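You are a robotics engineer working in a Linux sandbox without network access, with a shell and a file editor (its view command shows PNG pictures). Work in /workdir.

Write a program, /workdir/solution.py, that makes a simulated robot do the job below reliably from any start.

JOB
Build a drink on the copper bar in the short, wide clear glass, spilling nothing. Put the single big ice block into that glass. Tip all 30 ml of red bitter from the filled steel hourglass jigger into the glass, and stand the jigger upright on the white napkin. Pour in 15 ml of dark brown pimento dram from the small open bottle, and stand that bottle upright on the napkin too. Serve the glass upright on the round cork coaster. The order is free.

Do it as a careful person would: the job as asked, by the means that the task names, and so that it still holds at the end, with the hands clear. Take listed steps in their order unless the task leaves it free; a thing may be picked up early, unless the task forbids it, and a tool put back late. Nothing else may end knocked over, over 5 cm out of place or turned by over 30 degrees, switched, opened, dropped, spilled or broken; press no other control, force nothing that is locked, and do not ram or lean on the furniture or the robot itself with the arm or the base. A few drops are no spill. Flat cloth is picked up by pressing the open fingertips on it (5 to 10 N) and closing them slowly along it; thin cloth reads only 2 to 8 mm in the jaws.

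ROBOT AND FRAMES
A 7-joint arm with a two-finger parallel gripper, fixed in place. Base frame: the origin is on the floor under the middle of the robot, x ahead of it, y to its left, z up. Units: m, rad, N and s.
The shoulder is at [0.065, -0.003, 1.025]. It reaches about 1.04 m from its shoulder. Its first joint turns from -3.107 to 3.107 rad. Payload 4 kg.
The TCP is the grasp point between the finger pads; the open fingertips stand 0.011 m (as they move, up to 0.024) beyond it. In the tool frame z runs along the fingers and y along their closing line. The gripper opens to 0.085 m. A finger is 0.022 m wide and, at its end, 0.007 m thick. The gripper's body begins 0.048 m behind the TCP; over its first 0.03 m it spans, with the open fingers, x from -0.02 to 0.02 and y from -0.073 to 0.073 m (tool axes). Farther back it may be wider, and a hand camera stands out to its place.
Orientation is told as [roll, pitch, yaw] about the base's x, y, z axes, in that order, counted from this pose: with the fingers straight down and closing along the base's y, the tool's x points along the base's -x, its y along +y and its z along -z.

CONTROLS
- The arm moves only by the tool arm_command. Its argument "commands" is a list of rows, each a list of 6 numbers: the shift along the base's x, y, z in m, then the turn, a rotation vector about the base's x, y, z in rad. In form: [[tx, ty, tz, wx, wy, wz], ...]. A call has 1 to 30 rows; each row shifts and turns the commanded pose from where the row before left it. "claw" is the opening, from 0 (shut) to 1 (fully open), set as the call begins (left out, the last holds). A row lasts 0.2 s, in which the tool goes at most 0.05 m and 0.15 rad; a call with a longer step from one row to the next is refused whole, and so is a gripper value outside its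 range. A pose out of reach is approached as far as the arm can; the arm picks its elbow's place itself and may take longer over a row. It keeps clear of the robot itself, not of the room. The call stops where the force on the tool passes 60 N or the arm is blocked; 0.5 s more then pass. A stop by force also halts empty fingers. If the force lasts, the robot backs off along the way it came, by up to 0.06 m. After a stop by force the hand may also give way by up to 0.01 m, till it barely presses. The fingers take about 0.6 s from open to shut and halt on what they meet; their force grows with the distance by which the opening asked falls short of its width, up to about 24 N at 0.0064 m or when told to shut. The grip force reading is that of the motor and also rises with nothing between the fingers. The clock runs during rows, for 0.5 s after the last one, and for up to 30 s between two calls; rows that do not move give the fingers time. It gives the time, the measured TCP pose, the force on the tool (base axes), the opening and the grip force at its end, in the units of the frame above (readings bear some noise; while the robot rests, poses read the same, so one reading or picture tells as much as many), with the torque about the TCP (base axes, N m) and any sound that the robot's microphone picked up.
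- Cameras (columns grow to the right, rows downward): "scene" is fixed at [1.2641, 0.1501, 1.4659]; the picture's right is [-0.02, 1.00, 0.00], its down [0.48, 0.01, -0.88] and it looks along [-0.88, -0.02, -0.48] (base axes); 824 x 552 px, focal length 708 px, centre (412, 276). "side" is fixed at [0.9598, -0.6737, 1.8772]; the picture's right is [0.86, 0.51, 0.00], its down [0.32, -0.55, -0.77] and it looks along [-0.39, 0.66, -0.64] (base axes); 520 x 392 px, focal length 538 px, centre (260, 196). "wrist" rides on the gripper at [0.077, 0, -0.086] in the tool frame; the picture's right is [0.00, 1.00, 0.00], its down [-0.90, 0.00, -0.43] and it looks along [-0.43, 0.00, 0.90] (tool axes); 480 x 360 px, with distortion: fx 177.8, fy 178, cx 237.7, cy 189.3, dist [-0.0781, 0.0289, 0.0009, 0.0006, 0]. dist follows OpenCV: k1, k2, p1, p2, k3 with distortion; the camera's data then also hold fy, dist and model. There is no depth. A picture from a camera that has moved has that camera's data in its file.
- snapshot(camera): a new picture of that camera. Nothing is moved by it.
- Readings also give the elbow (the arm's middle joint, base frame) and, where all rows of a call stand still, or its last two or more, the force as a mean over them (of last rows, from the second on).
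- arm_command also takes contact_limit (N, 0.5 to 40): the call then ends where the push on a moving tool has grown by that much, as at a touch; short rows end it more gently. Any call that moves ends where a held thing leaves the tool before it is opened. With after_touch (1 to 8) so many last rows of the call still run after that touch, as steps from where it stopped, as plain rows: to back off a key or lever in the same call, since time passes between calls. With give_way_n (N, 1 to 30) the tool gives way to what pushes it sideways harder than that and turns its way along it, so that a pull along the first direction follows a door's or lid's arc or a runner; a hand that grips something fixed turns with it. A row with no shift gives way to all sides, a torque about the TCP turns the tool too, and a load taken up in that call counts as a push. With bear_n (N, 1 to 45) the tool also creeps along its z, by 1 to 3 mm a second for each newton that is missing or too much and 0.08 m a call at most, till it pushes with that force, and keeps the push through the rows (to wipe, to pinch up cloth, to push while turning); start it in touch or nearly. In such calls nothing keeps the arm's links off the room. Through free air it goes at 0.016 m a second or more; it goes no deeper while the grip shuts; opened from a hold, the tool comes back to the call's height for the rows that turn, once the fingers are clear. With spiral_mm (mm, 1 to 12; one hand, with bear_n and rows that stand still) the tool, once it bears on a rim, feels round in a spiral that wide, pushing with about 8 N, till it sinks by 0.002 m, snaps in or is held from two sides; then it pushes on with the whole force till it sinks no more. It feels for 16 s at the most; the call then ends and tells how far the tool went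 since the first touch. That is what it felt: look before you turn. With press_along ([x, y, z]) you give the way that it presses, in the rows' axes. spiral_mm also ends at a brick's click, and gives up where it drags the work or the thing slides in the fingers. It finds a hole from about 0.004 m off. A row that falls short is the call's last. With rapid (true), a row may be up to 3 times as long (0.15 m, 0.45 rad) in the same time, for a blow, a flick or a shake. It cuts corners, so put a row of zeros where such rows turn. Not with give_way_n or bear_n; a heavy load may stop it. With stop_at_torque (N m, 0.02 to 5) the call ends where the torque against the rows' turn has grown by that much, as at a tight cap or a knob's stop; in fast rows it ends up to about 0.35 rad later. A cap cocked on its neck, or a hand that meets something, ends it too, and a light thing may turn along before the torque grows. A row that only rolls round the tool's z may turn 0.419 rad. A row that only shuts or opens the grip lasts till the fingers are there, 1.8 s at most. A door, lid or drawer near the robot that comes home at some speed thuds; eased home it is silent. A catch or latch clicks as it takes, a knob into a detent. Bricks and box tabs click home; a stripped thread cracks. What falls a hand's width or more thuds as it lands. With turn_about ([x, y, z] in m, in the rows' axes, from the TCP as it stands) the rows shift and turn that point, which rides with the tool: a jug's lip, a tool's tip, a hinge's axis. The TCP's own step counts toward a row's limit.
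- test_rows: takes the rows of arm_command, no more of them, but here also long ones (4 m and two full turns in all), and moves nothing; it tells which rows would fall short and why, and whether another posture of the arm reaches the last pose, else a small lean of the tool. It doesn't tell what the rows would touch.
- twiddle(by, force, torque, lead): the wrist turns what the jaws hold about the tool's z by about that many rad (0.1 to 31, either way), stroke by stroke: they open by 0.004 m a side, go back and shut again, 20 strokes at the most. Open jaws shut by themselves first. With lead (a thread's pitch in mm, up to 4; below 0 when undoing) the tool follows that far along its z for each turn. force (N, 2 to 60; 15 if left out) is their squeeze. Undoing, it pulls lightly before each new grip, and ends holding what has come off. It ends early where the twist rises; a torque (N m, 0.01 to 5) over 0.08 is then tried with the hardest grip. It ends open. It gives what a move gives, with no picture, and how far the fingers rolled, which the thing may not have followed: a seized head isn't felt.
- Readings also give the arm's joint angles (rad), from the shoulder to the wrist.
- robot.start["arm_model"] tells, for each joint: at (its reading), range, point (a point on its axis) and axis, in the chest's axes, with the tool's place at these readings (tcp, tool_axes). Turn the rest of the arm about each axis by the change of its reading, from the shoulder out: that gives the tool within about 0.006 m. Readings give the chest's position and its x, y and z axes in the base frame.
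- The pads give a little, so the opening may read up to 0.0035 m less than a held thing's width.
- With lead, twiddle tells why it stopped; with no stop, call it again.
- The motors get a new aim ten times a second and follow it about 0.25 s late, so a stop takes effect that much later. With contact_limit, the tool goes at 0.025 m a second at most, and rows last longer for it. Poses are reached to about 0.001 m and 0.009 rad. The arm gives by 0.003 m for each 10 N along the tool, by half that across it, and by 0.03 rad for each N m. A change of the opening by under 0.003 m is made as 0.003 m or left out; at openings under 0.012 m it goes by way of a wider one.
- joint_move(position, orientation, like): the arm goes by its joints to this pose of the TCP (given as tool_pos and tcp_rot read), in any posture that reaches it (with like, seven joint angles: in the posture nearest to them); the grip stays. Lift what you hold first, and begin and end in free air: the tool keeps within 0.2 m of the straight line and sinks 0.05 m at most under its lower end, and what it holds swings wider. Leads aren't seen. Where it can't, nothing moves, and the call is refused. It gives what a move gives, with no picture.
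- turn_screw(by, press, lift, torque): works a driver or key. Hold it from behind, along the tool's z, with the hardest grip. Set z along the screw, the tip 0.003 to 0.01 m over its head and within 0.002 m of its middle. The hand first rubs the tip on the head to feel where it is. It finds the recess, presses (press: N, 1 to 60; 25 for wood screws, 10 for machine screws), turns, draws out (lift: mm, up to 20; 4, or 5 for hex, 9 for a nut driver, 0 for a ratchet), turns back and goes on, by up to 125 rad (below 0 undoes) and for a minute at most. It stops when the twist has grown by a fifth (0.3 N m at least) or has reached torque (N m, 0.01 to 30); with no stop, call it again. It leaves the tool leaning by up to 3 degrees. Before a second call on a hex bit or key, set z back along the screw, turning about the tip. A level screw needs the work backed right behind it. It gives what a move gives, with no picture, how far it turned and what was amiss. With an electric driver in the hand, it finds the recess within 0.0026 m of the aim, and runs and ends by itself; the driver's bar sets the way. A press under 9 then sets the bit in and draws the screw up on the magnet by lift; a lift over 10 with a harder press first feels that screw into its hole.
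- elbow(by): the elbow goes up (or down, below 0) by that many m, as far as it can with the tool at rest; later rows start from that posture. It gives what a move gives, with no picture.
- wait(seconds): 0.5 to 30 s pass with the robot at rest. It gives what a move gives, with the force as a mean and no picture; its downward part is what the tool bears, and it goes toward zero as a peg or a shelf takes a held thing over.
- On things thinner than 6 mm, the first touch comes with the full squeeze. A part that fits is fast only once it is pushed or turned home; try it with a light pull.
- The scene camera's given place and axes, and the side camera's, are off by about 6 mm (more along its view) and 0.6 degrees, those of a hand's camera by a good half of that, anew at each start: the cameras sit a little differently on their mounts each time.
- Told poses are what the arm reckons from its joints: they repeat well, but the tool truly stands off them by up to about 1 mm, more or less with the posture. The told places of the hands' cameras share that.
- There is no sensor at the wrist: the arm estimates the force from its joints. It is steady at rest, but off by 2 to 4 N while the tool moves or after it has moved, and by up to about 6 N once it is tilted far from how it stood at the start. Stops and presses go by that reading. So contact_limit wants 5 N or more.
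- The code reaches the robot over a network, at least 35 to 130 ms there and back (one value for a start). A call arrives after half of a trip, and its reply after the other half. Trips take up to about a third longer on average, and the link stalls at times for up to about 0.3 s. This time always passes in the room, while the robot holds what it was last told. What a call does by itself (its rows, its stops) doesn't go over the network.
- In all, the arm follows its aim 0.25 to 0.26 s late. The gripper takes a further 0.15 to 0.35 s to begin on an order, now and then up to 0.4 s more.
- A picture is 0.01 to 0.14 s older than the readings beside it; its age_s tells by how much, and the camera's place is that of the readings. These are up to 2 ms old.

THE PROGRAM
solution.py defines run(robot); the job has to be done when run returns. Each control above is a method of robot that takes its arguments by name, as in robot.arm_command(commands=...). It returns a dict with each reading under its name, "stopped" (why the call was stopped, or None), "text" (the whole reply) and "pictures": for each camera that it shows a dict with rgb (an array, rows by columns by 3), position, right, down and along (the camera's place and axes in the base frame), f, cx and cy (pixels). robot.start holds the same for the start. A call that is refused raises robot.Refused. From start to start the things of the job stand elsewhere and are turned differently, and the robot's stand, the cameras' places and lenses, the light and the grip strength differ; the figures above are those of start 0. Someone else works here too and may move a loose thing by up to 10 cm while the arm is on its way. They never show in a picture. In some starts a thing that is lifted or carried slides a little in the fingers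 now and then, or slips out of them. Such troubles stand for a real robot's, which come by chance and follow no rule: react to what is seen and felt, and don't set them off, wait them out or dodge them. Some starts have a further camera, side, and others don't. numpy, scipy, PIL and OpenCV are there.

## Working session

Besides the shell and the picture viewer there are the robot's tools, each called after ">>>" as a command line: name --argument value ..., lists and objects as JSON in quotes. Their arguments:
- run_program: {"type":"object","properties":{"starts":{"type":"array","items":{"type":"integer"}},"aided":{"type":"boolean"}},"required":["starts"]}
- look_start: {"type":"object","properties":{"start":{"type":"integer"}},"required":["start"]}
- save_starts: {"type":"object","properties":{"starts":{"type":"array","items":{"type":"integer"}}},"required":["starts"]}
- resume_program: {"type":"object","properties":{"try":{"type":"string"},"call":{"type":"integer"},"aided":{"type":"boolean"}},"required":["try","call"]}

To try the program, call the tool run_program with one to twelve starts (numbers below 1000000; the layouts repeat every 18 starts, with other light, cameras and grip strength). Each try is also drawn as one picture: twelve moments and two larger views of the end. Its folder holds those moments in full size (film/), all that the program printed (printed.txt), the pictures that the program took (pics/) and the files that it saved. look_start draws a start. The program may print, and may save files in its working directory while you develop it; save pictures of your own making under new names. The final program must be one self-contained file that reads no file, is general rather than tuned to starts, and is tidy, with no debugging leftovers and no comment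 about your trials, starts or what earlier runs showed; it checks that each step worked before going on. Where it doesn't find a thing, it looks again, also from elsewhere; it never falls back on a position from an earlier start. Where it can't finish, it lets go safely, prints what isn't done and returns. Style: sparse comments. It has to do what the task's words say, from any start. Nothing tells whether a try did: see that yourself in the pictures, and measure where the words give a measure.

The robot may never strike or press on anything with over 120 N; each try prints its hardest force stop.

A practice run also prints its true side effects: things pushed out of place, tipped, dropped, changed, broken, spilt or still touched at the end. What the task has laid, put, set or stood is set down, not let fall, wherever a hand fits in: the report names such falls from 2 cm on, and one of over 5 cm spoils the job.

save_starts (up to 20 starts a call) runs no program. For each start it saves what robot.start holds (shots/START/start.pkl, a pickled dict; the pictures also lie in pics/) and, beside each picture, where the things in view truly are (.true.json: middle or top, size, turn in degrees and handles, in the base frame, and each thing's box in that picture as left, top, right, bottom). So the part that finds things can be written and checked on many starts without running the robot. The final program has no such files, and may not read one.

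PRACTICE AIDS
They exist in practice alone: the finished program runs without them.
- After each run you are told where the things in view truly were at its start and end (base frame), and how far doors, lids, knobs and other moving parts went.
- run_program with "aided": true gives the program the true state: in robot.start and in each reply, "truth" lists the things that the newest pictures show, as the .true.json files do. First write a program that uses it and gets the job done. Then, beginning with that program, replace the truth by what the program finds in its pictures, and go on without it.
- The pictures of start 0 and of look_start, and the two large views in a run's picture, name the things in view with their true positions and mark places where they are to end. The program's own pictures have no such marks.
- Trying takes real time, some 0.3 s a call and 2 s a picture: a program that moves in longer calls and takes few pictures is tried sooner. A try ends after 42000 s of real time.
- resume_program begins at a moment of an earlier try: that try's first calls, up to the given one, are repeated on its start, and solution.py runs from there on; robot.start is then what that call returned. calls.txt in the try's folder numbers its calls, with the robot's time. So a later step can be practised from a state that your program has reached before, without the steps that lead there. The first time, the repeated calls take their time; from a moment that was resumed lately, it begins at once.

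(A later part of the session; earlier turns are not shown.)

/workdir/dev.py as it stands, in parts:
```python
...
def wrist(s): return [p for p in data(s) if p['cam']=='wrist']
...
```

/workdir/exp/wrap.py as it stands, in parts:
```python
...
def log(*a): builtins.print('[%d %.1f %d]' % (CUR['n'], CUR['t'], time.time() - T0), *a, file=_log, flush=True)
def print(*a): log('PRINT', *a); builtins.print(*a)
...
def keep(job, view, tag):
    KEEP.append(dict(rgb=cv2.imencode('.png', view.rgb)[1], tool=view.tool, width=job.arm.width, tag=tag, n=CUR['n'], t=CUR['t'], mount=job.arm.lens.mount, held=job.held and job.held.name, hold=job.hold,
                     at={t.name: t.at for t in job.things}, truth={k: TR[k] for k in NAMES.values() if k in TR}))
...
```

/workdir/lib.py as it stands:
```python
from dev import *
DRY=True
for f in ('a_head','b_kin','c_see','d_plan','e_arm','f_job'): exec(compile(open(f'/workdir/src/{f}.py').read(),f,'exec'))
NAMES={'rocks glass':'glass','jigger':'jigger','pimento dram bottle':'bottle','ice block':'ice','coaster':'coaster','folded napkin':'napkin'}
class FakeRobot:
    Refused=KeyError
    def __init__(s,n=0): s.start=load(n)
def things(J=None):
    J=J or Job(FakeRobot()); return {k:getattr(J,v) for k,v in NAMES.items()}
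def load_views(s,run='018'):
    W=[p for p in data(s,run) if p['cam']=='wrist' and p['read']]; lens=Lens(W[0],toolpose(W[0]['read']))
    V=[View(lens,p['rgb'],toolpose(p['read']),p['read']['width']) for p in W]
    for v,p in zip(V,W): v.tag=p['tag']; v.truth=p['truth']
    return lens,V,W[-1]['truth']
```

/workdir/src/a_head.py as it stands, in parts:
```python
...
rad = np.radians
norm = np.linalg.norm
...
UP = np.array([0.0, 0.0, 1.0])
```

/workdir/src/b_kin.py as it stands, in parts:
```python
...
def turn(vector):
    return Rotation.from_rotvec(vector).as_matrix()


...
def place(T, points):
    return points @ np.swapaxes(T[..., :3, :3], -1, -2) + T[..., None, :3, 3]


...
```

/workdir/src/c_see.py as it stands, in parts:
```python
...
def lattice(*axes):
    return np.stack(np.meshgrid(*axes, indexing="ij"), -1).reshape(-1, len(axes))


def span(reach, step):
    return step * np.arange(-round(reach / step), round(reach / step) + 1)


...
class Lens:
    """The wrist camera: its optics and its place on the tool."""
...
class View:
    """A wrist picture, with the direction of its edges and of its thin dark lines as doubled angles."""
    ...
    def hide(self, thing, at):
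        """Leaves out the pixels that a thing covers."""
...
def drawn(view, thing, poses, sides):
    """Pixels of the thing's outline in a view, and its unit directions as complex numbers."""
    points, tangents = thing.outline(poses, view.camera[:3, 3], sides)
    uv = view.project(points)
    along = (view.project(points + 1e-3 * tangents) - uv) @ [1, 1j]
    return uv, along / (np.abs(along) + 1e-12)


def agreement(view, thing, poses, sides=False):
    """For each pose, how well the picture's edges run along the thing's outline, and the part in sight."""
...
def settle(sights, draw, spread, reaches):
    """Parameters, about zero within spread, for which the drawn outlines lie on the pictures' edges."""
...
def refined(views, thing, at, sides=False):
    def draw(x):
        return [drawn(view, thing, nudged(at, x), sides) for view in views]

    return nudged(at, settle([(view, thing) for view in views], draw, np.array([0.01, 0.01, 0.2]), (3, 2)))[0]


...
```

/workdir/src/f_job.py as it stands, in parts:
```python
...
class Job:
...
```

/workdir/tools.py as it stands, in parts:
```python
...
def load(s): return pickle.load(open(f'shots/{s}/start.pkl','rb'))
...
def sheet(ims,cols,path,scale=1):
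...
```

```bash
cd /workdir && L(){ grep -v "REFUSED\|seek" runs/021_start$1/log.txt | cut -c1-${2:-190}; }; L 3 | sed -n '1,75p'; echo; grep -h REFUSED runs/021_start1/log.txt | cut -c1-200; for s in 1 3 4 5 6 7 8 9 10 11 12 13; do echo $s $(grep -c REFUSED runs/021_start$s/log.txt) $(tail -1 runs/021_start$s/log.txt); grep "TRUTH moved" runs/021_start$s/log.txt | cut -c1-200 | head -5; done
```

```text
[112 140.2 214] survey coa [ 0.6 -0.6] nap [ 0.1 -0.2] gla [ 0.5 -0.3] bot [ 0.6 -2.3] jig [-1.   0.8] ice [ 0.5 -0.5] 24
[112 140.2 231] PLAN glass 1.10 [0.19, 0.04, 0.22, 0.03, 0.19] [ 0.364  0.328 -0.012  1.024  0.004  1.79   0.115] 17.5s
[116 167.4 249] confirm glass 0.52 seen 1.00 [ 0.5 -0.3] -> [ 1.  -0.5]  z 0.237
[118 168.9 251] confirm glass 0.63 seen 1.00 [ 1.  -0.5] -> [ 0.7 -0.5]  z 0.183
[120 170.5 252] confirm glass 0.59 seen 1.00 [ 0.7 -0.5] -> [-0.3 -0.1]  z 0.109
[123 176.4 258] took glass 0.0751
[126 184.6 271] confirm coaster 0.55 seen 1.00 [ 0.6 -0.6] -> [ 1.1 -0.3] held z 0.101
[128 189.0 278] STOP stopped in row 11: touch [] [0.5576, 0.0162, 1.0114] [0.3, 0.4, -2.7] 0.0751
[128 189.0 278] lowered to 0.4 w 0.0751
[132 194.8 285] confirm glass 0.69 seen 1.00 [-0.9 -0.3] -> [-0.1 -1. ]  z 0.253
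[132 194.8 285] set down; q off plan by 0.03
[132 194.8 305] PLAN bottle 3.10 [0.25, 0.1, 0.09, 0.57, 0.04, 0.01, 0.25] [-1.991 -0.392 -1.275  2.153  0.531 -0.323 -0.858] 19.4s
[136 208.3 318] confirm bottle 0.60 seen 0.77 [ 0.6 -2.3] -> [-1.3  0.6]  z 0.263
[138 209.8 321] confirm bottle 0.57 seen 0.82 [-1.3  0.6] -> [ 1.4 -1.4]  z 0.215
[140 211.4 323] confirm bottle 0.57 seen 1.00 [ 1.4 -1.4] -> [ 2.5 -2.3]  z 0.147
[143 218.9 332] took bottle 0.0785
[145 226.7 381] TRUTH moved cocktail strainer [0.73, 0.029, 0.952] -> [0.741, 0.043, 0.952] tilt 0 last seen 222.9 tcp [ 0.633 -0.08   1.132]
[146 226.7 382] INHAND bottle [ 15.2  -0.3 -43.3] dtilt -5 w 0.0761
[146 226.7 382] confirm glass 0.59 seen 1.00 [-0.1 -1. ] -> [-0.6  0.1] held z 0.122
[148 228.5 386] INHAND bottle [ 15.7  -1.1 -43.1] dtilt -23 w 0.0761
[148 228.5 386] confirm glass 0.70 seen 0.93 [-0.6  0.1] -> [-0.8  0.4] held z 0.123
[150 230.4 390] INHAND bottle [ 15.9  -0.8 -42. ] dtilt -32 w 0.0761
[151 230.4 391] INHAND bottle [ 15.9  -0.8 -42. ] dtilt -32 w 0.0761
[151 230.4 391] covered 0.03 at 62.0
[154 240.3 410] TRUTH moved folded napkin [0.703, 0.328, 0.948] -> [0.63, 0.361, 0.948] tilt 0 last seen 236.5 tcp [0.758 0.202 1.067]
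[154 240.3 410] PRINT At 15 ml of dram in the glass and its bottle on the napkin: the arm fell short.
[156 242.9 414] STOP stopped in row 3: touch [] [0.7413, 0.3279, 1.0671] [2.9, -1.8, -0.1] 0.0756
[156 242.9 414] lowered to 48.2 w 0.0756
[156 242.9 414] PRINT While letting go: something is in the way of the bottle.
[157 244.5 419] TRUTH moved folded napkin [0.629, 0.362, 0.948] -> [0.623, 0.363, 0.948] tilt 0 last seen 242.9 tcp [0.741 0.328 1.067]
[172 265.0 472] PLAN jigger 2.44 [0.27, 0.02, 0.17, 0.3, 0.1, 0.01, 0.27] [-0.263  0.6   -0.712  1.152 -0.57   1.775  1.779] 6.8s
[176 280.1 506] confirm jigger 0.63 seen 1.00 [-1.   0.8] -> [0.9 0.5]  z 0.242
[178 281.8 510] confirm jigger 0.56 seen 1.00 [0.9 0.5] -> [-0.4  0.1]  z 0.176
[180 283.4 515] confirm jigger 0.63 seen 1.00 [-0.4  0.1] -> [ 0.5 -0.1]  z 0.090
[183 289.6 529] took jigger 0.0233
[186 296.3 729] INHAND jigger [ 0.5 -0.  -5.2] dtilt 2 w 0.024
[186 296.3 729] confirm glass 0.62 seen 0.50 [-0.8  0.4] -> [-0.8  0.4] held z 0.111
[188 298.2 766] INHAND jigger [ 1.2  0.4 -4.7] dtilt 2 w 0.024
[188 298.2 766] confirm glass 0.01 seen 0.21 [-0.8  0.4] -> [-0.8  0.4] held z 0.092
[188 298.2 766] PRINT At the red bitter in the glass and the jigger on the napkin: the glass is not where it was.
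[192 309.6 972] STOP stopped in row 10: touch [] [0.3997, 0.2779, 0.9986] [0.7, 0.8, 1.1] 0.0233
[193 310.6 975] STOP stopped in row 2: touch [] [0.3995, 0.2776, 0.9986] [0.2, 1.0, 0.5] 0.0233
[193 310.6 975] lowered to 3.6 w 0.0233
[197 316.2 1101] confirm jigger 0.63 seen 1.00 [-0.5  3.9] -> [-1.3 -1.4]  z 0.242
[197 316.2 1101] set down; q off plan by 2.60
[227 345.9 1463] PLAN jigger 2.49 [0.27, 0.02, 0.17, 0.3, 0.1, 0.04, 0.27] [-0.428  0.752 -1.176  1.145 -0.297  1.675  1.566] 6.7s
[231 359.3 1606] confirm jigger 0.68 seen 1.00 [-1.1 -0.7] -> [2.  2.5]  z 0.242
[233 361.0 1625] confirm jigger 0.56 seen 1.00 [1.  1.5] -> [1.5 0.8]  z 0.176
[235 362.6 1643] confirm jigger 0.58 seen 1.00 [0.5 0.8] -> [ 2.2 -0.2]  z 0.090
[238 368.8 1699] took jigger 0.0235
[241 375.5 1737] confirm glass 0.66 seen 0.50 [-0.2 -0.7] -> [-0.2 -0.7] held z 0.111
[243 377.4 1749] confirm glass 0.14 seen 0.07 [-0.2 -0.7] -> [-0.2 -0.7] held z 0.092
[245 377.4 1751] bitter 0.7272727272727273
[247 380.4 1770] confirm glass 0.71 seen 0.54 [-0.2 -0.7] -> [-0.2 -0.7] held z 0.095
[250 387.0 1812] confirm napkin 0.12 seen 0.50 [ 80.1 -35.2] -> [ 80.1 -35.2] held z 0.094
[250 387.0 1812] PRINT At the red bitter in the glass and the jigger on the napkin: the napkin is not where it was.
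[253 395.5 1854] STOP stopped in row 10: touch [] [0.4011, 0.274, 0.9959] [1.3, -0.5, -0.6] 0.0233
[253 395.5 1854] lowered to 0.9 w 0.0233
[257 401.2 1893] confirm jigger 0.77 seen 1.00 [2.2 0.8] -> [ 1.6 -0.8]  z 0.242
[257 401.2 1893] set down; q off plan by 1.87
[287 432.2 2118] PLAN bottle 0.63 [0.25, 0.0, 0.0, 0.0, 0.25] [ 0.02   0.945  0.027  0.604 -1.361  1.446  1.519] 1.3s
[291 440.4 2186] confirm bottle 0.53 seen 0.77 [-0.9 -1.5] -> [ 0.3 -6.5]  z 0.264
[293 441.9 2198] confirm bottle 0.51 seen 0.82 [ 0.3 -6.5] -> [ 0.5 -4. ]  z 0.218
[295 443.7 2214] confirm bottle 0.62 seen 0.97 [ 0.5 -4. ] -> [-0.4 -5.8]  z 0.153
[298 451.0 2271] took bottle 0.0785
[300 452.9 2286] INHAND bottle [ 5.7  0.7 -5.3] dtilt -0 w 0.0785
[300 452.9 2286] confirm napkin 0.69 seen 0.29 [ 1.7 -0.9] -> [ 1.7 -0.9] held z 0.082
[302 456.0 2308] INHAND bottle [ 5.8  1.1 -5.7] dtilt -0 w 0.0785
[302 456.0 2308] confirm napkin 0.00 seen 0.00 [ 1.7 -0.9] -> [ 1.7 -0.9] held z 0.110
[304 460.0 2338] STOP stopped in row 11: touch [] [0.6719, 0.3925, 1.0252] [-0.4, 0.6, -2.6] 0.0785
[305 461.2 2347] STOP stopped in row 3: touch [] [0.6717, 0.3924, 1.0252] [0.5, 1.5, -1.3] 0.0785
[305 461.2 2347] lowered to 6.2 w 0.0785
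[309 467.3 2389] confirm bottle 0.57 seen 0.80 [ 0.4 -5.9] -> [ 1.1 -1.7]  z 0.264
[309 467.3 2389] set down; q off plan by 0.05
[309 467.3 2391] PLAN jigger 0.73 [0.24, 0.0, 0.0, 0.0, 0.24] [ 1.092  0.194 -0.456  1.803  1.176  1.629 -2.047] 2.3s

[1 0.0 0] REFUSED joint_move it found no way there; nothing moved [ 1.07 -0.17 -0.04  1.16 -0.02  1.67  0.02] [ 0.39  0.04  0.74  1.21 -0.03  1.9  -2.8 ]
[2 0.0 0] REFUSED joint_move it found no way there; nothing moved [ 0.77 -0.17 -0.23  1.15 -0.1   1.67  0.09] [ 0.39  0.04  0.74  1.21 -0.03  1.9  -2.8 ]
[3 0.0 0] REFUSED joint_move it found no way there; nothing moved [ 0.77 -0.17 -0.24  1.15 -0.1   1.67  0.09] [ 0.39  0.04  0.74  1.21 -0.03  1.9  -2.8 ]
[73 78.1 117] REFUSED joint_move it found no way there; nothing moved [-1.09 -0.2  -0.51  1.57 -0.18  1.32  0.2 ] [-1.22  0.41 -1.04  0.96 -0.52  1.75  1.24]
[74 78.1 117] REFUSED joint_move it found no way there; nothing moved [-0.94 -0.19 -0.4   1.58 -0.14  1.31  0.15] [-1.22  0.41 -1.04  0.96 -0.52  1.75  1.24]
[75 78.1 117] REFUSED joint_move it found no way there; nothing moved [-0.86 -0.19 -0.35  1.58 -0.12  1.31  0.13] [-1.22  0.41 -1.04  0.96 -0.52  1.75  1.24]
[76 78.1 118] REFUSED joint_move it found no way there; nothing moved [-0.8  -0.18 -0.3   1.58 -0.1   1.31  0.11] [-1.22  0.41 -1.04  0.96 -0.52  1.75  1.24]
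1 7 [259 377.7 1132] END
3 4 [396 595.1 2743] END
[145 226.7 381] TRUTH moved cocktail strainer [0.73, 0.029, 0.952] -> [0.741, 0.043, 0.952] tilt 0 last seen 222.9 tcp [ 0.633 -0.08   1.132]
[154 240.3 410] TRUTH moved folded napkin [0.703, 0.328, 0.948] -> [0.63, 0.361, 0.948] tilt 0 last seen 236.5 tcp [0.758 0.202 1.067]
[157 244.5 419] TRUTH moved folded napkin [0.629, 0.362, 0.948] -> [0.623, 0.363, 0.948] tilt 0 last seen 242.9 tcp [0.741 0.328 1.067]
4 8 [260 381.3 924] END
[211 335.6 856] TRUTH moved rocks glass [0.572, 0.072, 0.993] -> [0.568, 0.071, 0.993] tilt 0 last seen 330.9 tcp [0.57  0.072 1.123]
5 4 [308 439.4 1706] END
6 4 [334 499.4 1165] END
[169 250.2 389] TRUTH moved rocks glass [0.445, 0.196, 0.986] -> [0.443, 0.257, 0.986] tilt 0 last seen 248.4 tcp [0.445 0.195 1.129]
[284 447.6 1096] TRUTH moved rocks glass [0.59, 0.047, 0.993] -> [0.587, 0.043, 0.992] tilt 0 last seen 444.7 tcp [0.588 0.047 1.124]
7 7 [258 370.7 1094] END
8 4 [243 366.5 1012] END
[209 335.3 971] TRUTH moved rocks glass [0.585, -0.035, 0.993] -> [0.581, -0.035, 0.993] tilt 1 last seen 330.9 tcp [ 0.583 -0.035  1.124]
[209 335.3 971] TRUTH moved coaster [0.584, -0.035, 0.948] -> [0.58, -0.036, 0.948] tilt 0 last seen 330.9 tcp [ 0.583 -0.035  1.124]
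9 5 [316 499.9 1407] END
10 18 [556 631.9 893] END
11 4 [455 679.6 3324] END
12 0 [401 544.7 1314] END
[204 346.4 1065] TRUTH moved rocks glass [0.582, -0.069, 0.992] -> [0.578, -0.067, 0.995] tilt 5 last seen 344.4 tcp [ 0.58  -0.069  1.09 ]
[206 349.2 1069] TRUTH moved rocks glass [0.579, -0.068, 0.994] -> [0.584, -0.071, 0.992] tilt 0 last seen 347.8 tcp [ 0.58  -0.069  1.069]
13 13 [506 673.1 1595] END
[119 164.0 287] TRUTH moved rocks glass [0.412, 0.268, 0.986] -> [0.378, 0.31, 0.986] tilt 0 last seen 162.4 tcp [0.41  0.268 1.129]
```

```bash
cd /workdir && L(){ grep -v "REFUSED\|seek" runs/021_start$1/log.txt | cut -c1-${2:-170}; }; for s in 5 6 9 11 13; do echo == $s; L $s | grep -B2 "not where" | head -7; done; echo == 10; grep -v seek runs/021_start10/log.txt | grep -A5 "PLAN bottle" | head -8 | cut -c1-200; for s in 12 13; do echo == $s; L $s | grep -A14 "took ice" | head -16; done
```

```text
== 5
[186 286.0 963] INHAND jigger [ 2.8 -0.1 -1.5] dtilt 7 w 0.0227
[186 286.0 963] confirm napkin 0.03 seen 0.23 [-0.4 -0.3] -> [-0.4 -0.3] held z 0.092
[186 286.0 963] PRINT At the red bitter in the glass and the jigger on the napkin: the napkin is not where it was.
== 6
[123 189.2 308] took glass 0.076
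[125 193.3 316] confirm coaster 0.35 seen 1.00 [0.4 0.9] -> [0.4 0.9] held z 0.101
[125 193.3 316] PRINT At the glass on the coaster: the coaster is not where it was.
--
[169 250.2 389] TRUTH moved rocks glass [0.445, 0.196, 0.986] -> [0.443, 0.257, 0.986] tilt 0 last seen 248.4 tcp [0.445 0.195 1.129]
[170 250.2 390] confirm glass 0.05 seen 1.00 [  1.9 -61.8] -> [  1.9 -61.8]  z 0.110
[170 250.2 390] PRINT At the glass on the coaster: the glass is not where it was.
== 9
[195 305.1 1150] PLAN ice block 0.87 [0.05, 0.0, 0.13, 0.5, 0.0, 0.01] [ 0.039  0.52  -0.078  0.71   0.041  1.913  2.535] 2.5s
[199 314.2 1162] confirm ice block 0.24 seen 1.00 [ 0.  -0.1] -> [ 0.  -0.1]  z 0.241
[199 314.2 1162] PRINT At the ice block in the glass: the ice block is not where it was.
[216 336.1 1193] PLAN ice block 0.87 [0.05, 0.0, 0.13, 0.5, 0.0, 0.01] [ 0.038  0.522 -0.078  0.707  0.041  1.914  2.538] 2.5s
[220 348.6 1208] confirm ice block 0.24 seen 1.00 [ 0.4 -0.4] -> [ 0.4 -0.4]  z 0.242
[220 348.6 1208] PRINT At the ice block in the glass: the ice block is not where it was.
--
== 11
[188 297.0 677] INHAND jigger [ 1.3 -0.  -0.9] dtilt 7 w 0.0224
[188 297.0 677] confirm napkin 0.18 seen 0.27 [-1.  -0.2] -> [-1.  -0.2] held z 0.091
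[188 297.0 677] PRINT At the red bitter in the glass and the jigger on the napkin: the napkin is not where it was.
--
[238 368.3 1574] confirm napkin 0.53 seen 0.43 [-0.8  0.1] -> [-0.8  0.1] held z 0.093
[240 370.1 1585] confirm napkin 0.17 seen 0.27 [-0.8  0.1] -> [-0.8  0.1] held z 0.092
[240 370.1 1585] PRINT At the red bitter in the glass and the jigger on the napkin: the napkin is not where it was.
== 13
[119 164.0 287] TRUTH moved rocks glass [0.412, 0.268, 0.986] -> [0.378, 0.31, 0.986] tilt 0 last seen 162.4 tcp [0.41  0.268 1.129]
[120 164.0 287] confirm glass 0.14 seen 1.00 [ 32.7 -41.4] -> [ 32.7 -41.4]  z 0.109
[120 164.0 287] PRINT At the glass on the coaster: the glass is not where it was.
--
[238 378.0 1203] lowered to 9.0 w 0.0459
[242 383.8 1211] confirm ice block 0.23 seen 1.00 [-0.6 -1.7] -> [-0.6 -1.7]  z 0.256
[242 383.8 1211] PRINT At the ice block in the glass: the ice block is not where it was.
== 10
[127 197.5 335] PLAN bottle 3.78 [0.22, 0.39, 0.39, 0.41, 0.07, 0.01, 0.22] [-1.37  -0.396 -1.014  2.156  0.614  0.005 -0.971] 4.0s
[128 197.5 338] REFUSED joint_move it found no way there; nothing moved [-1.37 -0.4  -1.01  2.16  0.61  0.01 -0.97] [-0.02  0.17 -0.05  1.25  0.    1.33 -1.07]
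[131 206.5 344] REFUSED joint_move it found no way there; nothing moved [-1.37 -0.4  -1.01  2.16  0.61  0.01 -0.97] [-0.07 -0.05 -0.08  1.03 -0.01  1.54  0.  ]
[134 209.1 346] REFUSED joint_move it found no way there; nothing moved [-1.37 -0.4  -1.01  2.16  0.61  0.01 -0.97] [-0.2  -0.05  0.06  1.04 -0.    1.54  0.  ]
[134 209.1 346] PRINT At 15 ml of dram in the glass and its bottle on the napkin: there is no clear way for the bottle.
[211 286.0 443] PLAN bottle 3.69 [0.22, 0.33, 0.33, 0.41, 0.07, 0.01, 0.22] [-1.363 -0.394 -1.005  2.159  0.584  0.002 -0.936] 3.3s
[212 286.0 446] REFUSED joint_move it found no way there; nothing moved [-1.36 -0.39 -1.    2.16  0.58  0.   -0.94] [-0.39  0.22 -0.51  1.2   0.04  1.33  0.16]
[215 292.3 449] REFUSED joint_move it found no way there; nothing moved [-1.36 -0.39 -1.    2.16  0.58  0.   -0.94] [-0.45 -0.04 -0.45  1.02 -0.04  1.54  0.04]
== 12
[199 336.3 1049] took ice block 0.0459
[201 340.2 1056] confirm glass 0.80 seen 0.48 [-1.6  0.6] -> [-1.6  0.6] held z 0.179
[203 344.4 1062] STOP stopped in row 11: touch [] [0.5802, -0.0687, 1.0899] [0.0, -0.4, -0.7] 0.0459
[204 346.4 1065] TRUTH moved rocks glass [0.582, -0.069, 0.992] -> [0.578, -0.067, 0.995] tilt 5 last seen 344.4 tcp [ 0.58  -0.069  1.09 ]
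[204 346.4 1065] STOP stopped in row 7: touch [] [0.579, -0.0683, 1.072] [1.5, -0.2, -0.5] 0.0459
[205 347.8 1068] STOP stopped in row 4: touch [] [0.5798, -0.069, 1.0691] [1.0, 0.0, -0.7] 0.0459
[205 347.8 1068] lowered to 15.1 w 0.0459
[206 349.2 1069] TRUTH moved rocks glass [0.579, -0.068, 0.994] -> [0.584, -0.071, 0.992] tilt 0 last seen 347.8 tcp [ 0.58  -0.069  1.069]
[209 353.1 1074] confirm ice block 0.48 seen 1.00 [-8.6  4.6] -> [-10.3   7.3]  z 0.251
[209 353.1 1074] set down; q off plan by 0.09
[239 381.5 1107] PLAN ice block None None None 0.0s
[239 381.5 1107] PRINT At the ice block in the glass: there is no clear way for the ice block.
[271 413.6 1149] PLAN ice block None None None 0.0s
[271 413.6 1149] PRINT At the ice block in the glass: there is no clear way for the ice block.
[303 445.1 1190] PLAN ice block None None None 0.0s
== 13
[230 365.0 1180] took ice block 0.0459
[232 368.6 1187] confirm glass 0.92 seen 0.46 [ 0.4 -1.7] -> [ 0.4 -1.7] held z 0.179
[234 372.4 1192] STOP stopped in row 11: touch [] [0.5303, 0.0297, 1.0905] [-0.1, -2.2, -1.4] 0.0459
[235 374.1 1195] STOP stopped in row 6: touch [] [0.5301, 0.0298, 1.0768] [-1.2, -0.4, -0.7] 0.0459
[236 375.6 1199] STOP stopped in row 5: touch [] [0.53, 0.0294, 1.0687] [-0.5, -0.6, -1.8] 0.0459
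[237 376.9 1201] STOP stopped in row 3: touch [] [0.53, 0.0297, 1.0651] [0.6, -2.1, 0.1] 0.0459
[238 378.0 1203] STOP stopped in row 3: touch [] [0.53, 0.0295, 1.063] [0.0, 0.6, -2.5] 0.0459
[238 378.0 1203] lowered to 9.0 w 0.0459
[242 383.8 1211] confirm ice block 0.23 seen 1.00 [-0.6 -1.7] -> [-0.6 -1.7]  z 0.256
[242 383.8 1211] PRINT At the ice block in the glass: the ice block is not where it was.
[376 534.4 1419] survey coa [-0.8 -0.1] nap [-1.4 -0.7] gla [-1.5 -0.6] bot [-1.9 -1.7] jig [-0.1  0.6] ice [158.1 445.6] 28
[376 534.4 1419] PLAN ice block None None None 0.0s
[376 534.4 1419] PRINT At the ice block in the glass: there is no clear way for the ice block.
[408 580.9 1475] PLAN ice block None None None 0.0s
[408 580.9 1475] PRINT At the ice block in the glass: there is no clear way for the ice block.
```

```bash
cd /workdir && cat > kp.py <<'E'
from lib import *
import glob
J0=Job(FakeRobot()); TH={t.name:t for t in J0.things}
TN={'glass': 'rocks glass', 'jigger': 'jigger', 'bottle': 'pimento dram bottle', 'ice block': 'ice block', 'coaster': 'coaster', 'napkin': 'folded napkin'}
_L={}
def frames(run,s):
    K=pickle.load(open(f'runs/{run}_start{s}/keep.pkl','rb'))
    c=json.load(open(sorted(glob.glob(f'runs/{run}_start{s}/pics/*wrist.json'))[0])); c['rgb']=np.zeros((360,480,3),np.uint8)
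    lens=Lens(c,np.eye(4))
    for k in K:
        lens.mount=k['mount']; v=View(lens,cv2.imdecode(k['rgb'],1),k['tool'],k['width']); v.k=k; yield v
def past(v):
    if v.k['held'] not in (None,'glass'): v.hide(TH[v.k['held']],v.tool@np.linalg.inv(v.k['hold']))
    return v
def show(v,outl,label=''):
    im=(v.rgb*(0.45+0.55*v.free[...,None])).astype(np.uint8)
    for th,at,col in outl:
        for p in drawn(v,th,at[None],True)[0][0]:
            if np.abs(p).max()<2000: cv2.circle(im,tuple(np.round(p).astype(int)),1,col,-1)
    cv2.putText(im,label,(2,352),0,0.5,(0,255,0)); return im
E
python - <<'E'
from kp import *
import re
ims=[]
for s in (3,5,6,9,11,13):
    ns=[int(re.match(r'\[(\d+)',l).group(1)) for l in open(f'runs/021_start{s}/log.txt') if 'not where' in l][:1 if s!=13 else 2][-1:]
    for v in frames('021',s):
        if v.k['n'] in ns:
            n=v.k['tag'][8:]; ims.append(show(past(v),[(TH[n],v.k['at'][n],(0,255,0))],f"{s} {v.k['tag']}"))
sheet(ims,3,'v/a.png')
E
```

```text
(no output)
```

View /workdir/v/a.png

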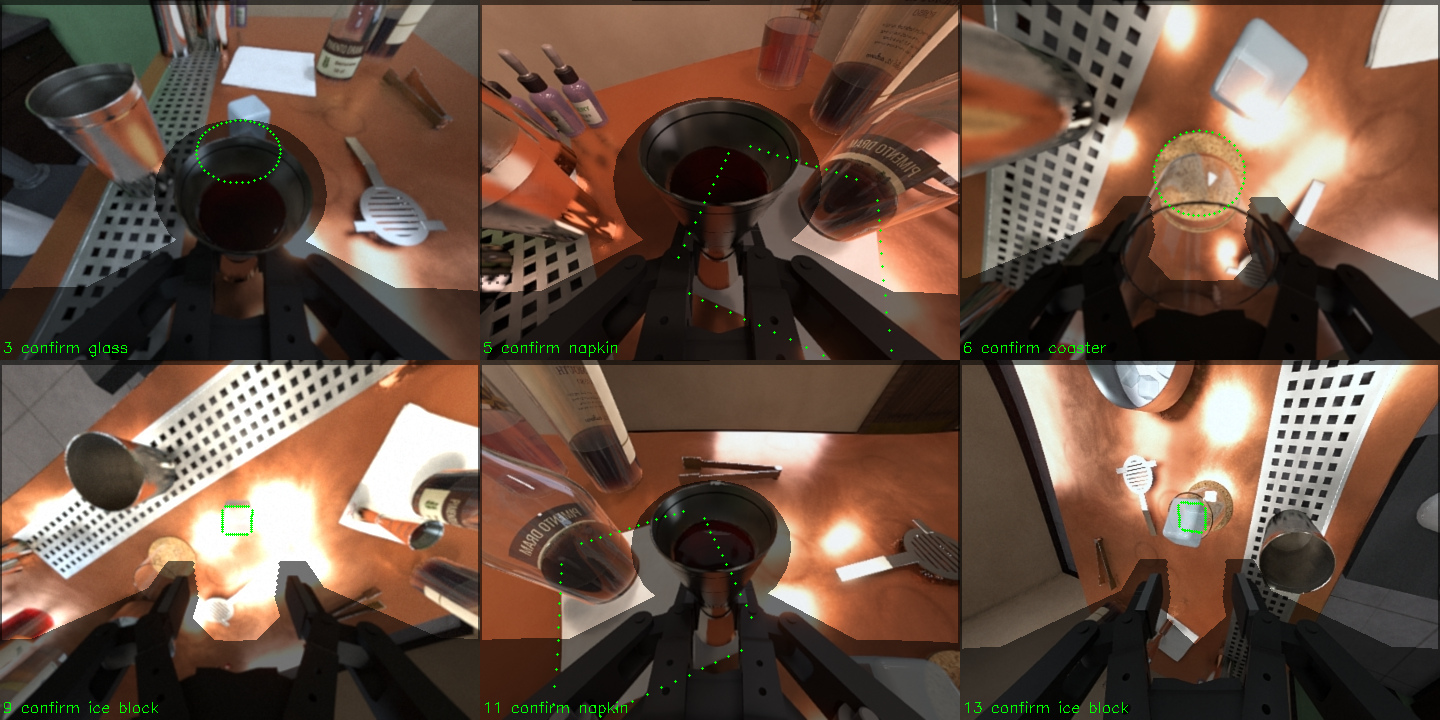

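```bash
cd /workdir && cat > g5.py <<'E'
from kp import *
ims=[]
for run,s in [('019',0),('019',2)]+[('021',s) for s in (1,3,4,5,6,7,8,12,13)]:
    F=[v for v in frames(run,s) if v.k['held']=='ice block' and v.k['tag']=='confirm glass']
    v=past(F[-1]); k=v.k; G,I=TH['glass'],TH['ice block']; R=turn(np.arctan2(v.tool[1,0],v.tool[0,0])*UP)
    loc=lambda d:(np.r_[d[:2],0]@R)[:2]*1e3
    at=v.tool@np.linalg.inv(k['hold']); ti=k['truth']['ice block']; tg=k['truth']['rocks glass']
    ei=loc(place(at,np.array([[0,0,.031]]))[0]-ti['centre']); eg=loc(k['at']['glass'][:3,3]-tg['centre'])
    g2=refined([v],G,k['at']['glass']); eg2=loc(g2[:3,3]-tg['centre'])
    print(s,'pitch %.0f'%np.degrees(np.arccos(-v.tool[2,2])),'ice err',ei.round(1),'tilt',ti['tilt'],'dz %.1f'%((ti['centre'][2]-at[2,3]-.031)*1e3),'glass err',eg.round(1),'refined',eg2.round(1),'rel',(eg-ei).round(1),(eg2-ei).round(1))
    im=show(v,[(G,g2,(0,255,0)),(I,at,(255,0,255))]); im=v.rgb.copy()
    ims.append(cv2.resize(im[130:280,160:320],None,fx=2.25,fy=2.25,interpolation=cv2.INTER_CUBIC))
sheet(ims,4,'v/a.png')
E
python g5.py
```

```text
0 pitch 10 ice err [ 0.4 -1.2] tilt 0 dz 0.5 glass err [-2.1 -1.4] refined [-0.9 -0.9] rel [-2.5 -0.3] [-1.3  0.3]
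2 pitch 0 ice err [ 1.2 -0.3] tilt 1 dz -4.6 glass err [-0.1 -0.6] refined [ 0.4 -0.7] rel [-1.4 -0.4] [-0.9 -0.4]
1 pitch 0 ice err [ 0.9 -0.4] tilt 0 dz 0.3 glass err [-0.8  1.3] refined [-0.7 -0.6] rel [-1.6  1.7] [-1.6 -0.2]
3 pitch 0 ice err [-0.7  0.8] tilt 0 dz 0.2 glass err [-0.5  0.5] refined [-0.8  0.7] rel [ 0.2 -0.3] [-0.1 -0.1]
4 pitch 10 ice err [1.2 1.2] tilt 0 dz 0.8 glass err [-1.5  0.5] refined [0.8 0.8] rel [-2.7 -0.7] [-0.4 -0.4]
5 pitch 0 ice err [ 0.5 -0.5] tilt 0 dz 0.3 glass err [1.5 0. ] refined [-0.8 -0.4] rel [1.  0.6] [-1.2  0.1]
6 pitch 0 ice err [-0.6  0.7] tilt 0 dz 0.7 glass err [ 0.  -2.8] refined [-1.   0.5] rel [ 0.6 -3.5] [-0.4 -0.2]
7 pitch 10 ice err [-1.  -0.1] tilt 3 dz -5.4 glass err [-1.8  0.1] refined [-1.  -0.1] rel [-0.8  0.2] [-0. -0.]
8 pitch 0 ice err [0.4 0.1] tilt 0 dz 0.6 glass err [-1.8  0.4] refined [-0.3  0.2] rel [-2.2  0.2] [-0.7  0.1]
12 pitch 0 ice err [0.9 0.4] tilt 0 dz -0.0 glass err [-1.6 -0.5] refined [ 0.1 -0.1] rel [-2.5 -0.9] [-0.8 -0.5]
13 pitch 0 ice err [ 0.4 -0.9] tilt 0 dz 0.2 glass err [1.7 0.3] refined [-0.4 -1.2] rel [1.3 1.2] [-0.9 -0.3]
```

View /workdir/v/a.png

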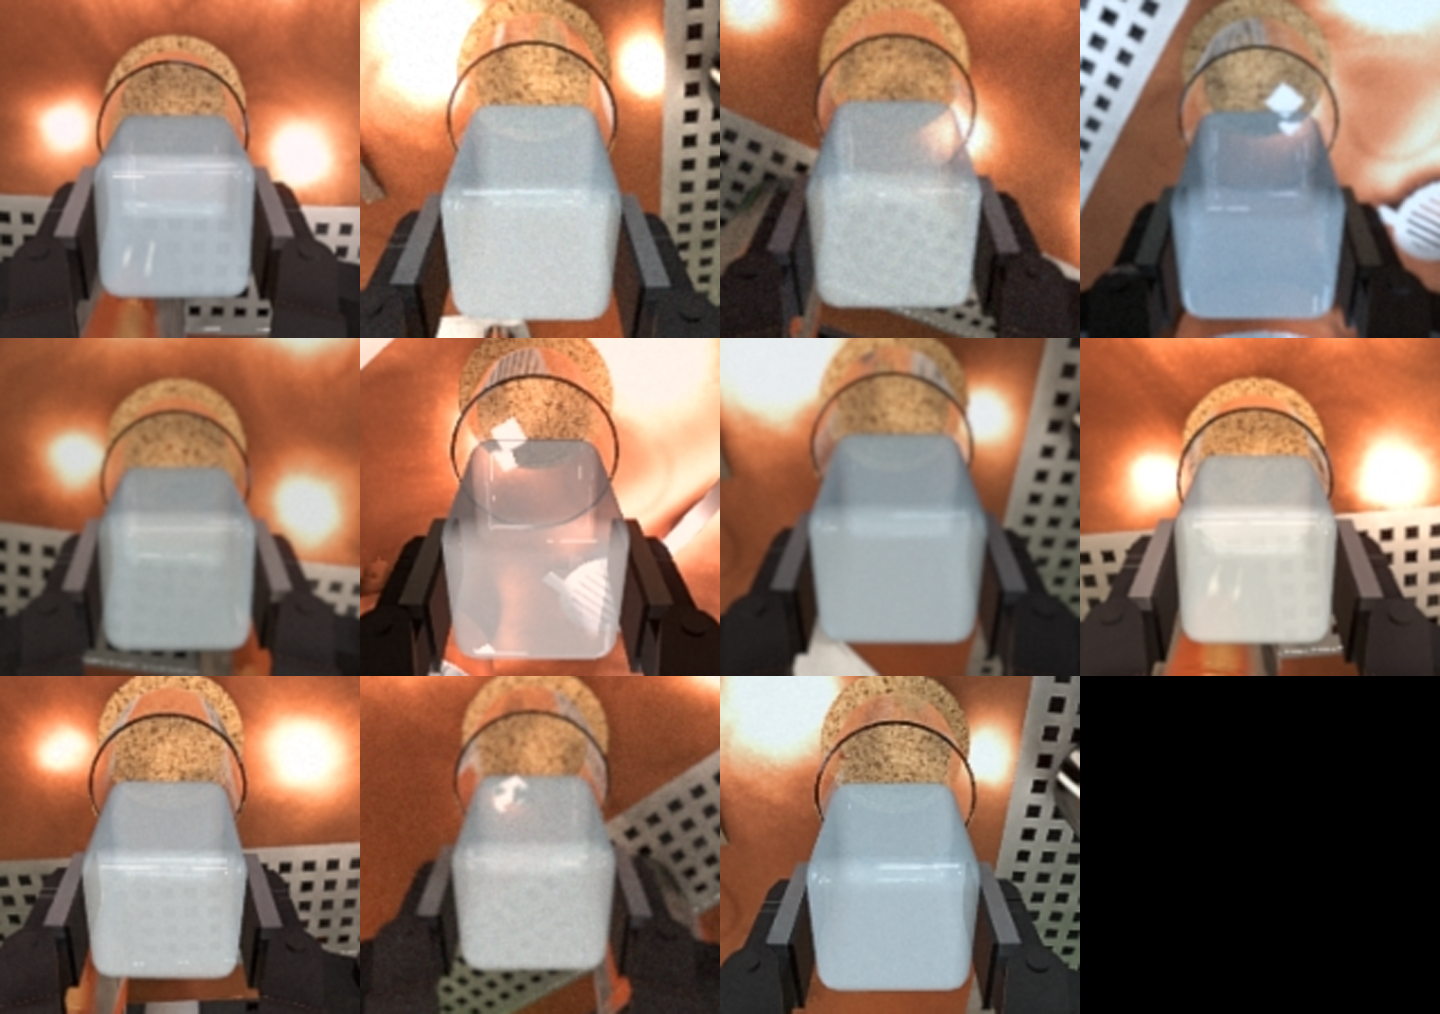

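```bash
cd /workdir && cat > g6.py <<'E'
from kp import *
def slid(hold,x):
    """thing poses in the tool frame"""
    x=np.atleast_2d(x); at=np.linalg.inv(hold); out=np.tile(at,(len(x),1,1))
    out[:,:3,3]+=x[:,:3]@at[:3,:3].T
    R=np.tile(np.eye(4),(len(x),1,1)); R[:,:3,:3]=turn(x[:,3:]*[0,1,0])
    return R@out
name=sys.argv[1]; th=TH[name]
X=lattice([0],[0],np.arange(-0.046,0.005,0.002),rad(span(21,1.5)))
rows=[]
for run,s in [('019',0),('019',2)]+[('021',s) for s in (1,3,4,5,6,7,8,9,11,12,13)]:
    o=[]
    for v in frames(run,s):
        k=v.k
        if k['held']!=name or k['truth'][TN[name]]['n']!=k['n']: continue
        P=v.tool@slid(k['hold'],X); sc,seen=agreement(v,th,P,True); pen=sc-0.002*norm(X/[1,1,.002,rad(1.5)],axis=1); i=pen.argmax(); near=(np.abs(X[:,2])<.0101)
        x=X[i]+settle([(v,th)],lambda x:[drawn(v,th,v.tool@slid(k['hold'],X[i]+x),True)],np.array([.002,.001,.004,.05]),(4,2))
        at=v.tool@slid(k['hold'],x)[0]; t=k['truth'][TN[name]]; a0=v.tool@np.linalg.inv(k['hold'])
        d0=place(np.linalg.inv(a0),np.array([t['centre']]))[0]-[0,0,th.height/2]; d=place(np.linalg.inv(at),np.array([t['centre']]))[0]-[0,0,th.height/2]
        tl=lambda a:np.degrees(np.arccos(min(1,a[2,2])))
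        o.append('%.0f: %.2f/%.2f z%.0f(%.0f) t%.0f e%.0f(%.0f)'%(tl(a0),sc[i],sc[near].max(),x[2]*1e3,d0[2]*1e3,np.degrees(x[3]),t['tilt']-tl(at),t['tilt']-tl(a0)))
    print(s,' | '.join(o[:7]))
E
python g6.py bottle; python g6.py jigger
```

```text
0 28: 0.71/0.71 z-6(-1) t-14 e-11(-0) | 64: 0.70/0.70 z-6(-0) t-13 e-10(0) | 0: 0.48/0.48 z-10(-2) t-5 e-4(1)
2 28: 0.57/0.57 z-0(0) t-10 e-8(0) | 64: 0.54/0.54 z-5(0) t-8 e-7(-1) | 0: 0.46/0.47 z-6(-0) t-9 e-9(-0)
1 28: 0.74/0.74 z-1(1) t-14 e-11(0) | 45: 0.73/0.73 z-1(1) t-13 e-10(0) | 62: 0.65/0.65 z-4(0) t-15 e-11(0) | 62: 0.64/0.64 z-4(0) t-12 e-9(0) | 9: 0.55/0.55 z-1(-1) t-14 e-13(-0) | 0: 0.51/0.51 z-3(1) t-14 e-14(-0)
3 28: 0.20/0.12 z-40(-43) t10 e1(-5) | 45: 0.19/0.19 z-8(-43) t19 e-11(-23) | 62: 0.32/0.14 z-40(-42) t8 e-26(-32) | 62: 0.34/0.14 z-38(-42) t-9 e-39(-32) | 0: 0.56/0.56 z-1(-5) t-14 e-14(-0) | 0: 0.53/0.53 z-1(-6) t-13 e-14(-0)
4 28: 0.65/0.65 z-5(-1) t-4 e-3(0) | 45: 0.58/0.58 z-7(-1) t-3 e-2(0) | 62: 0.59/0.59 z-7(-3) t-8 e-6(0) | 62: 0.58/0.58 z-7(-3) t-8 e-6(0) | 13: 0.57/0.57 z-6(-2) t-6 e-5(-0) | 0: 0.46/0.46 z2(-0) t-13 e-14(-0)
5 28: 0.68/0.68 z-0(1) t-19 e-16(0) | 45: 0.67/0.67 z-0(1) t-10 e-8(0) | 62: 0.63/0.63 z-1(0) t-9 e-7(0) | 62: 0.63/0.63 z-1(0) t-9 e-7(0) | 17: 0.67/0.67 z2(1) t-13 e-11(0) | 0: 0.59/0.60 z-2(-0) t-12 e-12(-0)
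6 28: 0.60/0.61 z-2(-1) t-12 e-10(-0) | 45: 0.61/0.61 z-6(-1) t-15 e-12(-0) | 62: 0.55/0.55 z-7(-1) t-10 e-8(-0) | 62: 0.55/0.55 z-7(-1) t-11 e-8(-0) | 11: 0.48/0.48 z-2(-3) t-2 e-3(-1) | 0: 0.48/0.48 z-8(-2) t-14 e-12(1)
7 28: 0.72/0.72 z2(0) t-14 e-11(-0) | 45: 0.70/0.70 z-1(0) t-16 e-13(-0) | 62: 0.68/0.68 z-3(1) t-12 e-9(-0) | 62: 0.68/0.68 z-3(1) t-12 e-9(-0) | 12: 0.68/0.68 z4(1) t-12 e-12(-0) | 0: 0.64/0.64 z-3(1) t-11 e-11(-0)
8 28: 0.71/0.71 z-1(0) t-13 e-10(0) | 45: 0.71/0.71 z-6(-0) t-10 e-8(-0) | 62: 0.71/0.71 z2(0) t-16 e-12(0) | 62: 0.71/0.71 z2(0) t-18 e-13(0) | 10: 0.59/0.59 z-10(-3) t-7 e-6(0) | 0: 0.59/0.59 z-10(-4) t-4 e-3(1)
9 28: 0.73/0.73 z2(0) t-12 e-10(-0) | 45: 0.70/0.70 z-2(-0) t-8 e-6(-1) | 62: 0.77/0.77 z5(1) t-14 e-11(-0) | 62: 0.76/0.76 z5(0) t-15 e-12(-0) | 10: 0.61/0.61 z4(1) t-14 e-14(-1) | 0: 0.57/0.57 z-6(1) t-7 e-6(1)
11 28: 0.80/0.80 z-3(1) t-10 e-7(0) | 45: 0.77/0.77 z-3(1) t-9 e-7(0) | 62: 0.75/0.75 z4(0) t-14 e-11(-0) | 62: 0.75/0.75 z4(1) t-13 e-10(-0) | 11: 0.67/0.67 z2(0) t-12 e-13(-1) | 0: 0.61/0.61 z-6(1) t-6 e-7(-0)
12 28: 0.79/0.79 z2(1) t-14 e-11(-0) | 45: 0.73/0.73 z1(1) t-13 e-10(0) | 62: 0.68/0.68 z6(1) t-17 e-13(0) | 62: 0.68/0.68 z6(1) t-16 e-12(0) | 18: 0.69/0.69 z2(1) t-5 e-4(-0) | 0: 0.63/0.63 z2(1) t-14 e-15(-0)
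13 28: 0.69/0.69 z-1(-0) t-12 e-9(0) | 45: 0.64/0.64 z-4(-0) t-3 e-3(-0) | 62: 0.68/0.68 z-8(-0) t-17 e-14(-0) | 62: 0.67/0.67 z3(-0) t-17 e-13(-0) | 0: 0.52/0.52 z-7(1) t-11 e-11(-0)
0 0: 0.83/0.83 z-2(-1) t0 e-0(-0) | 22: 0.85/0.85 z-3(-1) t-0 e-0(-0) | 0: 0.82/0.82 z-2(0) t1 e-0(-0)
2 0: 0.56/0.53 z-12(-6) t-6 e-1(5) | 22: 0.55/0.51 z-12(-6) t-6 e-1(5) | 0: 0.63/0.52 z-12(-7) t-4 e1(5)
1 0: 0.61/0.61 z-2(-0) t-2 e1(3) | 0: 0.63/0.63 z-8(-1) t-4 e-2(2) | 0: 0.64/0.64 z-8(-1) t-4 e-2(2) | 35: 0.63/0.63 z-2(-1) t-2 e1(3) | 0: 0.66/0.66 z-8(-0) t-6 e-2(4) | 0: 0.66/0.66 z-6(-1) t-4 e3(7)
3 0: 0.58/0.58 z-11(-5) t-1 e1(2) | 0: 0.58/0.58 z-10(-5) t-1 e1(2) | 0: 0.61/0.61 z-0(0) t0 e-0(-0) | 0: 0.62/0.62 z-6(0) t-1 e-1(-0) | 0: 0.63/0.63 z-5(0) t-1 e-1(-0) | 35: 0.67/0.67 z-0(-0) t-0 e-1(-0) | 0: 0.63/0.63 z-6(0) t-1 e-1(-0)
4 0: 0.63/0.63 z-6(-1) t-0 e-0(-0) | 0: 0.64/0.64 z-1(-0) t0 e-0(-0) | 0: 0.64/0.64 z-1(-0) t0 e-0(-0) | 35: 0.63/0.63 z-0(1) t1 e1(1) | 0: 0.66/0.66 z-0(-0) t-0 e-0(-0) | 0: 0.68/0.68 z0(-1) t-0 e-0(-0)
5 0: 0.85/0.85 z-6(-0) t-5 e-2(3) | 0: 0.86/0.86 z-6(-0) t-4 e-1(3) | 0: 0.86/0.86 z-6(-0) t-5 e-1(3) | 35: 0.83/0.83 z-6(-1) t-4 e-2(3) | 0: 0.84/0.84 z-6(-1) t-7 e0(7) | 0: 0.79/0.79 z-6(-1) t-7 e-1(7) | 0: 0.65/0.65 z-6(-0) t-0 e-0(-0)
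6 0: 0.65/0.65 z-6(-0) t2 e-2(-0) | 0: 0.64/0.64 z-6(-0) t2 e-2(-0) | 0: 0.65/0.65 z-6(-0) t2 e-1(-0) | 35: 0.67/0.67 z-6(-1) t0 e0(0) | 0: 0.67/0.67 z-6(-1) t2 e-2(-0) | 0: 0.67/0.67 z-6(-1) t2 e-2(-0)
7 0: 0.61/0.61 z-8(-0) t-5 e-5(-0) | 0: 0.60/0.60 z-7(-1) t1 e-1(-0) | 0: 0.64/0.61 z-30(-1) t-8 e-8(-0) | 35: 0.65/0.65 z-6(-1) t1 e2(0) | 0: 0.63/0.63 z-7(-0) t1 e-1(-0) | 0: 0.63/0.63 z-6(-1) t0 e-0(-0)
8 0: 0.73/0.73 z-6(-0) t1 e-1(-0) | 0: 0.73/0.73 z-6(0) t0 e-0(-0) | 0: 0.73/0.73 z-6(0) t1 e-1(-0) | 35: 0.72/0.72 z-6(-0) t0 e0(0) | 0: 0.73/0.73 z-6(0) t1 e-1(-0) | 0: 0.74/0.74 z-6(0) t0 e-0(-0)
9 0: 0.69/0.69 z-2(-1) t-3 e1(4) | 0: 0.80/0.80 z-1(-2) t-1 e3(4) | 0: 0.79/0.79 z-1(-2) t-1 e3(4) | 35: 0.75/0.75 z-2(-1) t-2 e2(4) | 0: 0.80/0.80 z-2(-1) t-5 e1(6) | 0: 0.78/0.78 z-2(-1) t-5 e1(6)
11 0: 0.71/0.71 z-6(-1) t0 e-0(-0) | 0: 0.70/0.70 z-6(-0) t0 e-0(-0) | 0: 0.71/0.71 z-6(-0) t0 e-0(-0) | 35: 0.79/0.79 z-2(-2) t-6 e1(7) | 0: 0.81/0.81 z-2(-2) t-8 e-1(7) | 0: 0.80/0.80 z-2(-1) t-6 e1(7) | 0: 0.66/0.66 z-6(-0) t0 e1(1)
12 0: 0.76/0.76 z-2(-1) t-0 e-0(-0) | 0: 0.71/0.71 z-1(0) t-0 e-1(-0) | 0: 0.71/0.71 z-1(0) t0 e-0(-0) | 35: 0.77/0.77 z-2(0) t-0 e-0(-0) | 0: 0.76/0.76 z-2(-1) t-0 e-0(-0) | 0: 0.76/0.76 z-2(-0) t-0 e-1(-0)
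13 0: 0.82/0.82 z-2(-1) t-3 e1(4) | 0: 0.86/0.86 z-2(-0) t-3 e1(4) | 0: 0.85/0.85 z-2(-0) t-3 e1(4) | 35: 0.86/0.86 z-2(-1) t-3 e1(4) | 0: 0.86/0.86 z-8(-0) t-7 e-0(7) | 0: 0.83/0.83 z-8(-0) t-8 e-1(7)
```

```bash
cd /workdir && for s in 11 5 1 9 13; do echo == $s; grep -h "INHAND jigger\|took jigger\|PLAN jigger" runs/021_start$s/log.txt | sed 's/INHAND jigger//; s/PLAN jigger.*/PLAN/; s/^\[[0-9]* \([0-9.]*\) [0-9]*\]/\1/' | tr '\n' '|' | cut -c1-1500; echo; done; python - <<'E'
from kp import *
ims=[]
for s in (0,5,11,1,7,13):
    F=[v for v in frames('021' if s else '019',s) if v.k['held']=='jigger']
    for v in (F[0],F[min(len(F)-1,5)]):
        print(s,'pitch %.0f'%np.degrees(np.arccos(-v.k['hold'][2,2])),v.k['width'],v.k['truth']['jigger']['tilt'],end='; ')
        ims.append(cv2.resize(show(v,[(TH['jigger'],v.tool@np.linalg.inv(v.k['hold']),(0,255,0))])[60:330,100:380],None,fx=1.25,fy=1.25))
sheet(ims,4,'v/a.png')
E
```

```text
== 11
251.9 PLAN|282.3 took jigger 0.0236|289.7  [ 1.9  0.1 -1.7] dtilt 7 w 0.0224|295.2  [ 1.3 -0.1 -2. ] dtilt 7 w 0.0224|297.0  [ 1.3 -0.  -0.9] dtilt 7 w 0.0224|341.7 PLAN|364.9 took jigger 0.024|415.8 PLAN|439.0 took jigger 0.0232|489.8 PLAN|512.3 took jigger 0.0228|563.3 PLAN|586.1 took jigger 0.0232|637.3 PLAN|660.5 took jigger 0.0236|

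== 5
242.3 PLAN|265.1 took jigger 0.0235|272.0  [ 1.8  0.  -0.4] dtilt 3 w 0.0232|273.6  [ 2.1  0.  -0.4] dtilt 3 w 0.0232|273.6  [ 2.1  0.  -0.4] dtilt 3 w 0.0232|276.6  [ 2.3 -0.1 -0.7] dtilt 3 w 0.0232|283.1  [ 2.1  0.  -1. ] dtilt 7 w 0.0227|286.0  [ 2.8 -0.1 -1.5] dtilt 7 w 0.0227|330.9 PLAN|349.1 took jigger 0.0235|

== 1
243.9 PLAN|275.6 took jigger 0.0231|279.0  [-0.  -0.3 -0.2] dtilt 3 w 0.0228|283.5  [ 0.2  0.4 -1. ] dtilt 3 w 0.0228|289.4  [-0.1 -0.1 -0.5] dtilt 4 w 0.0228|291.6  [ 0.7 -0.1 -0.6] dtilt 7 w 0.0228|

== 9
248.3 PLAN|271.4 took jigger 0.0227|278.4  [-0.2  0.2 -1.1] dtilt 4 w 0.0227|279.9  [ 0.6 -0.2 -1.7] dtilt 4 w 0.0227|279.9  [ 0.6 -0.2 -1.7] dtilt 4 w 0.0227|282.9  [ 0.7  0.4 -1.3] dtilt 4 w 0.0227|292.5  [-0.1  0.2 -0.8] dtilt 6 w 0.0224|294.0  [ 0.1 -0.6 -0.9] dtilt 6 w 0.0224|

== 13
277.4 PLAN|311.6 took jigger 0.0235|318.8  [ 2.  -0.6 -0.8] dtilt 4 w 0.0228|320.5  [ 1.9 -0.4 -0.5] dtilt 4 w 0.0228|320.5  [ 1.9 -0.4 -0.5] dtilt 4 w 0.0228|323.4  [ 1.7 -0.8 -0.6] dtilt 4 w 0.0228|331.1  [ 2.4 -0.3 -0.4] dtilt 7 w 0.0228|333.2  [ 2.5  0.2 -0.1] dtilt 7 w 0.0228|

0 pitch 56 0.0232 0; 0 pitch 56 0.0232 0; 5 pitch 56 0.0232 3; 5 pitch 56 0.0227 7; 11 pitch 56 0.0236 0; 11 pitch 56 0.0224 7; 1 pitch 56 0.0228 3; 1 pitch 56 0.0228 7; 7 pitch 56 0.0232 0; 7 pitch 56 0.0232 0; 13 pitch 56 0.0228 4; 13 pitch 56 0.0228 7; 
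```

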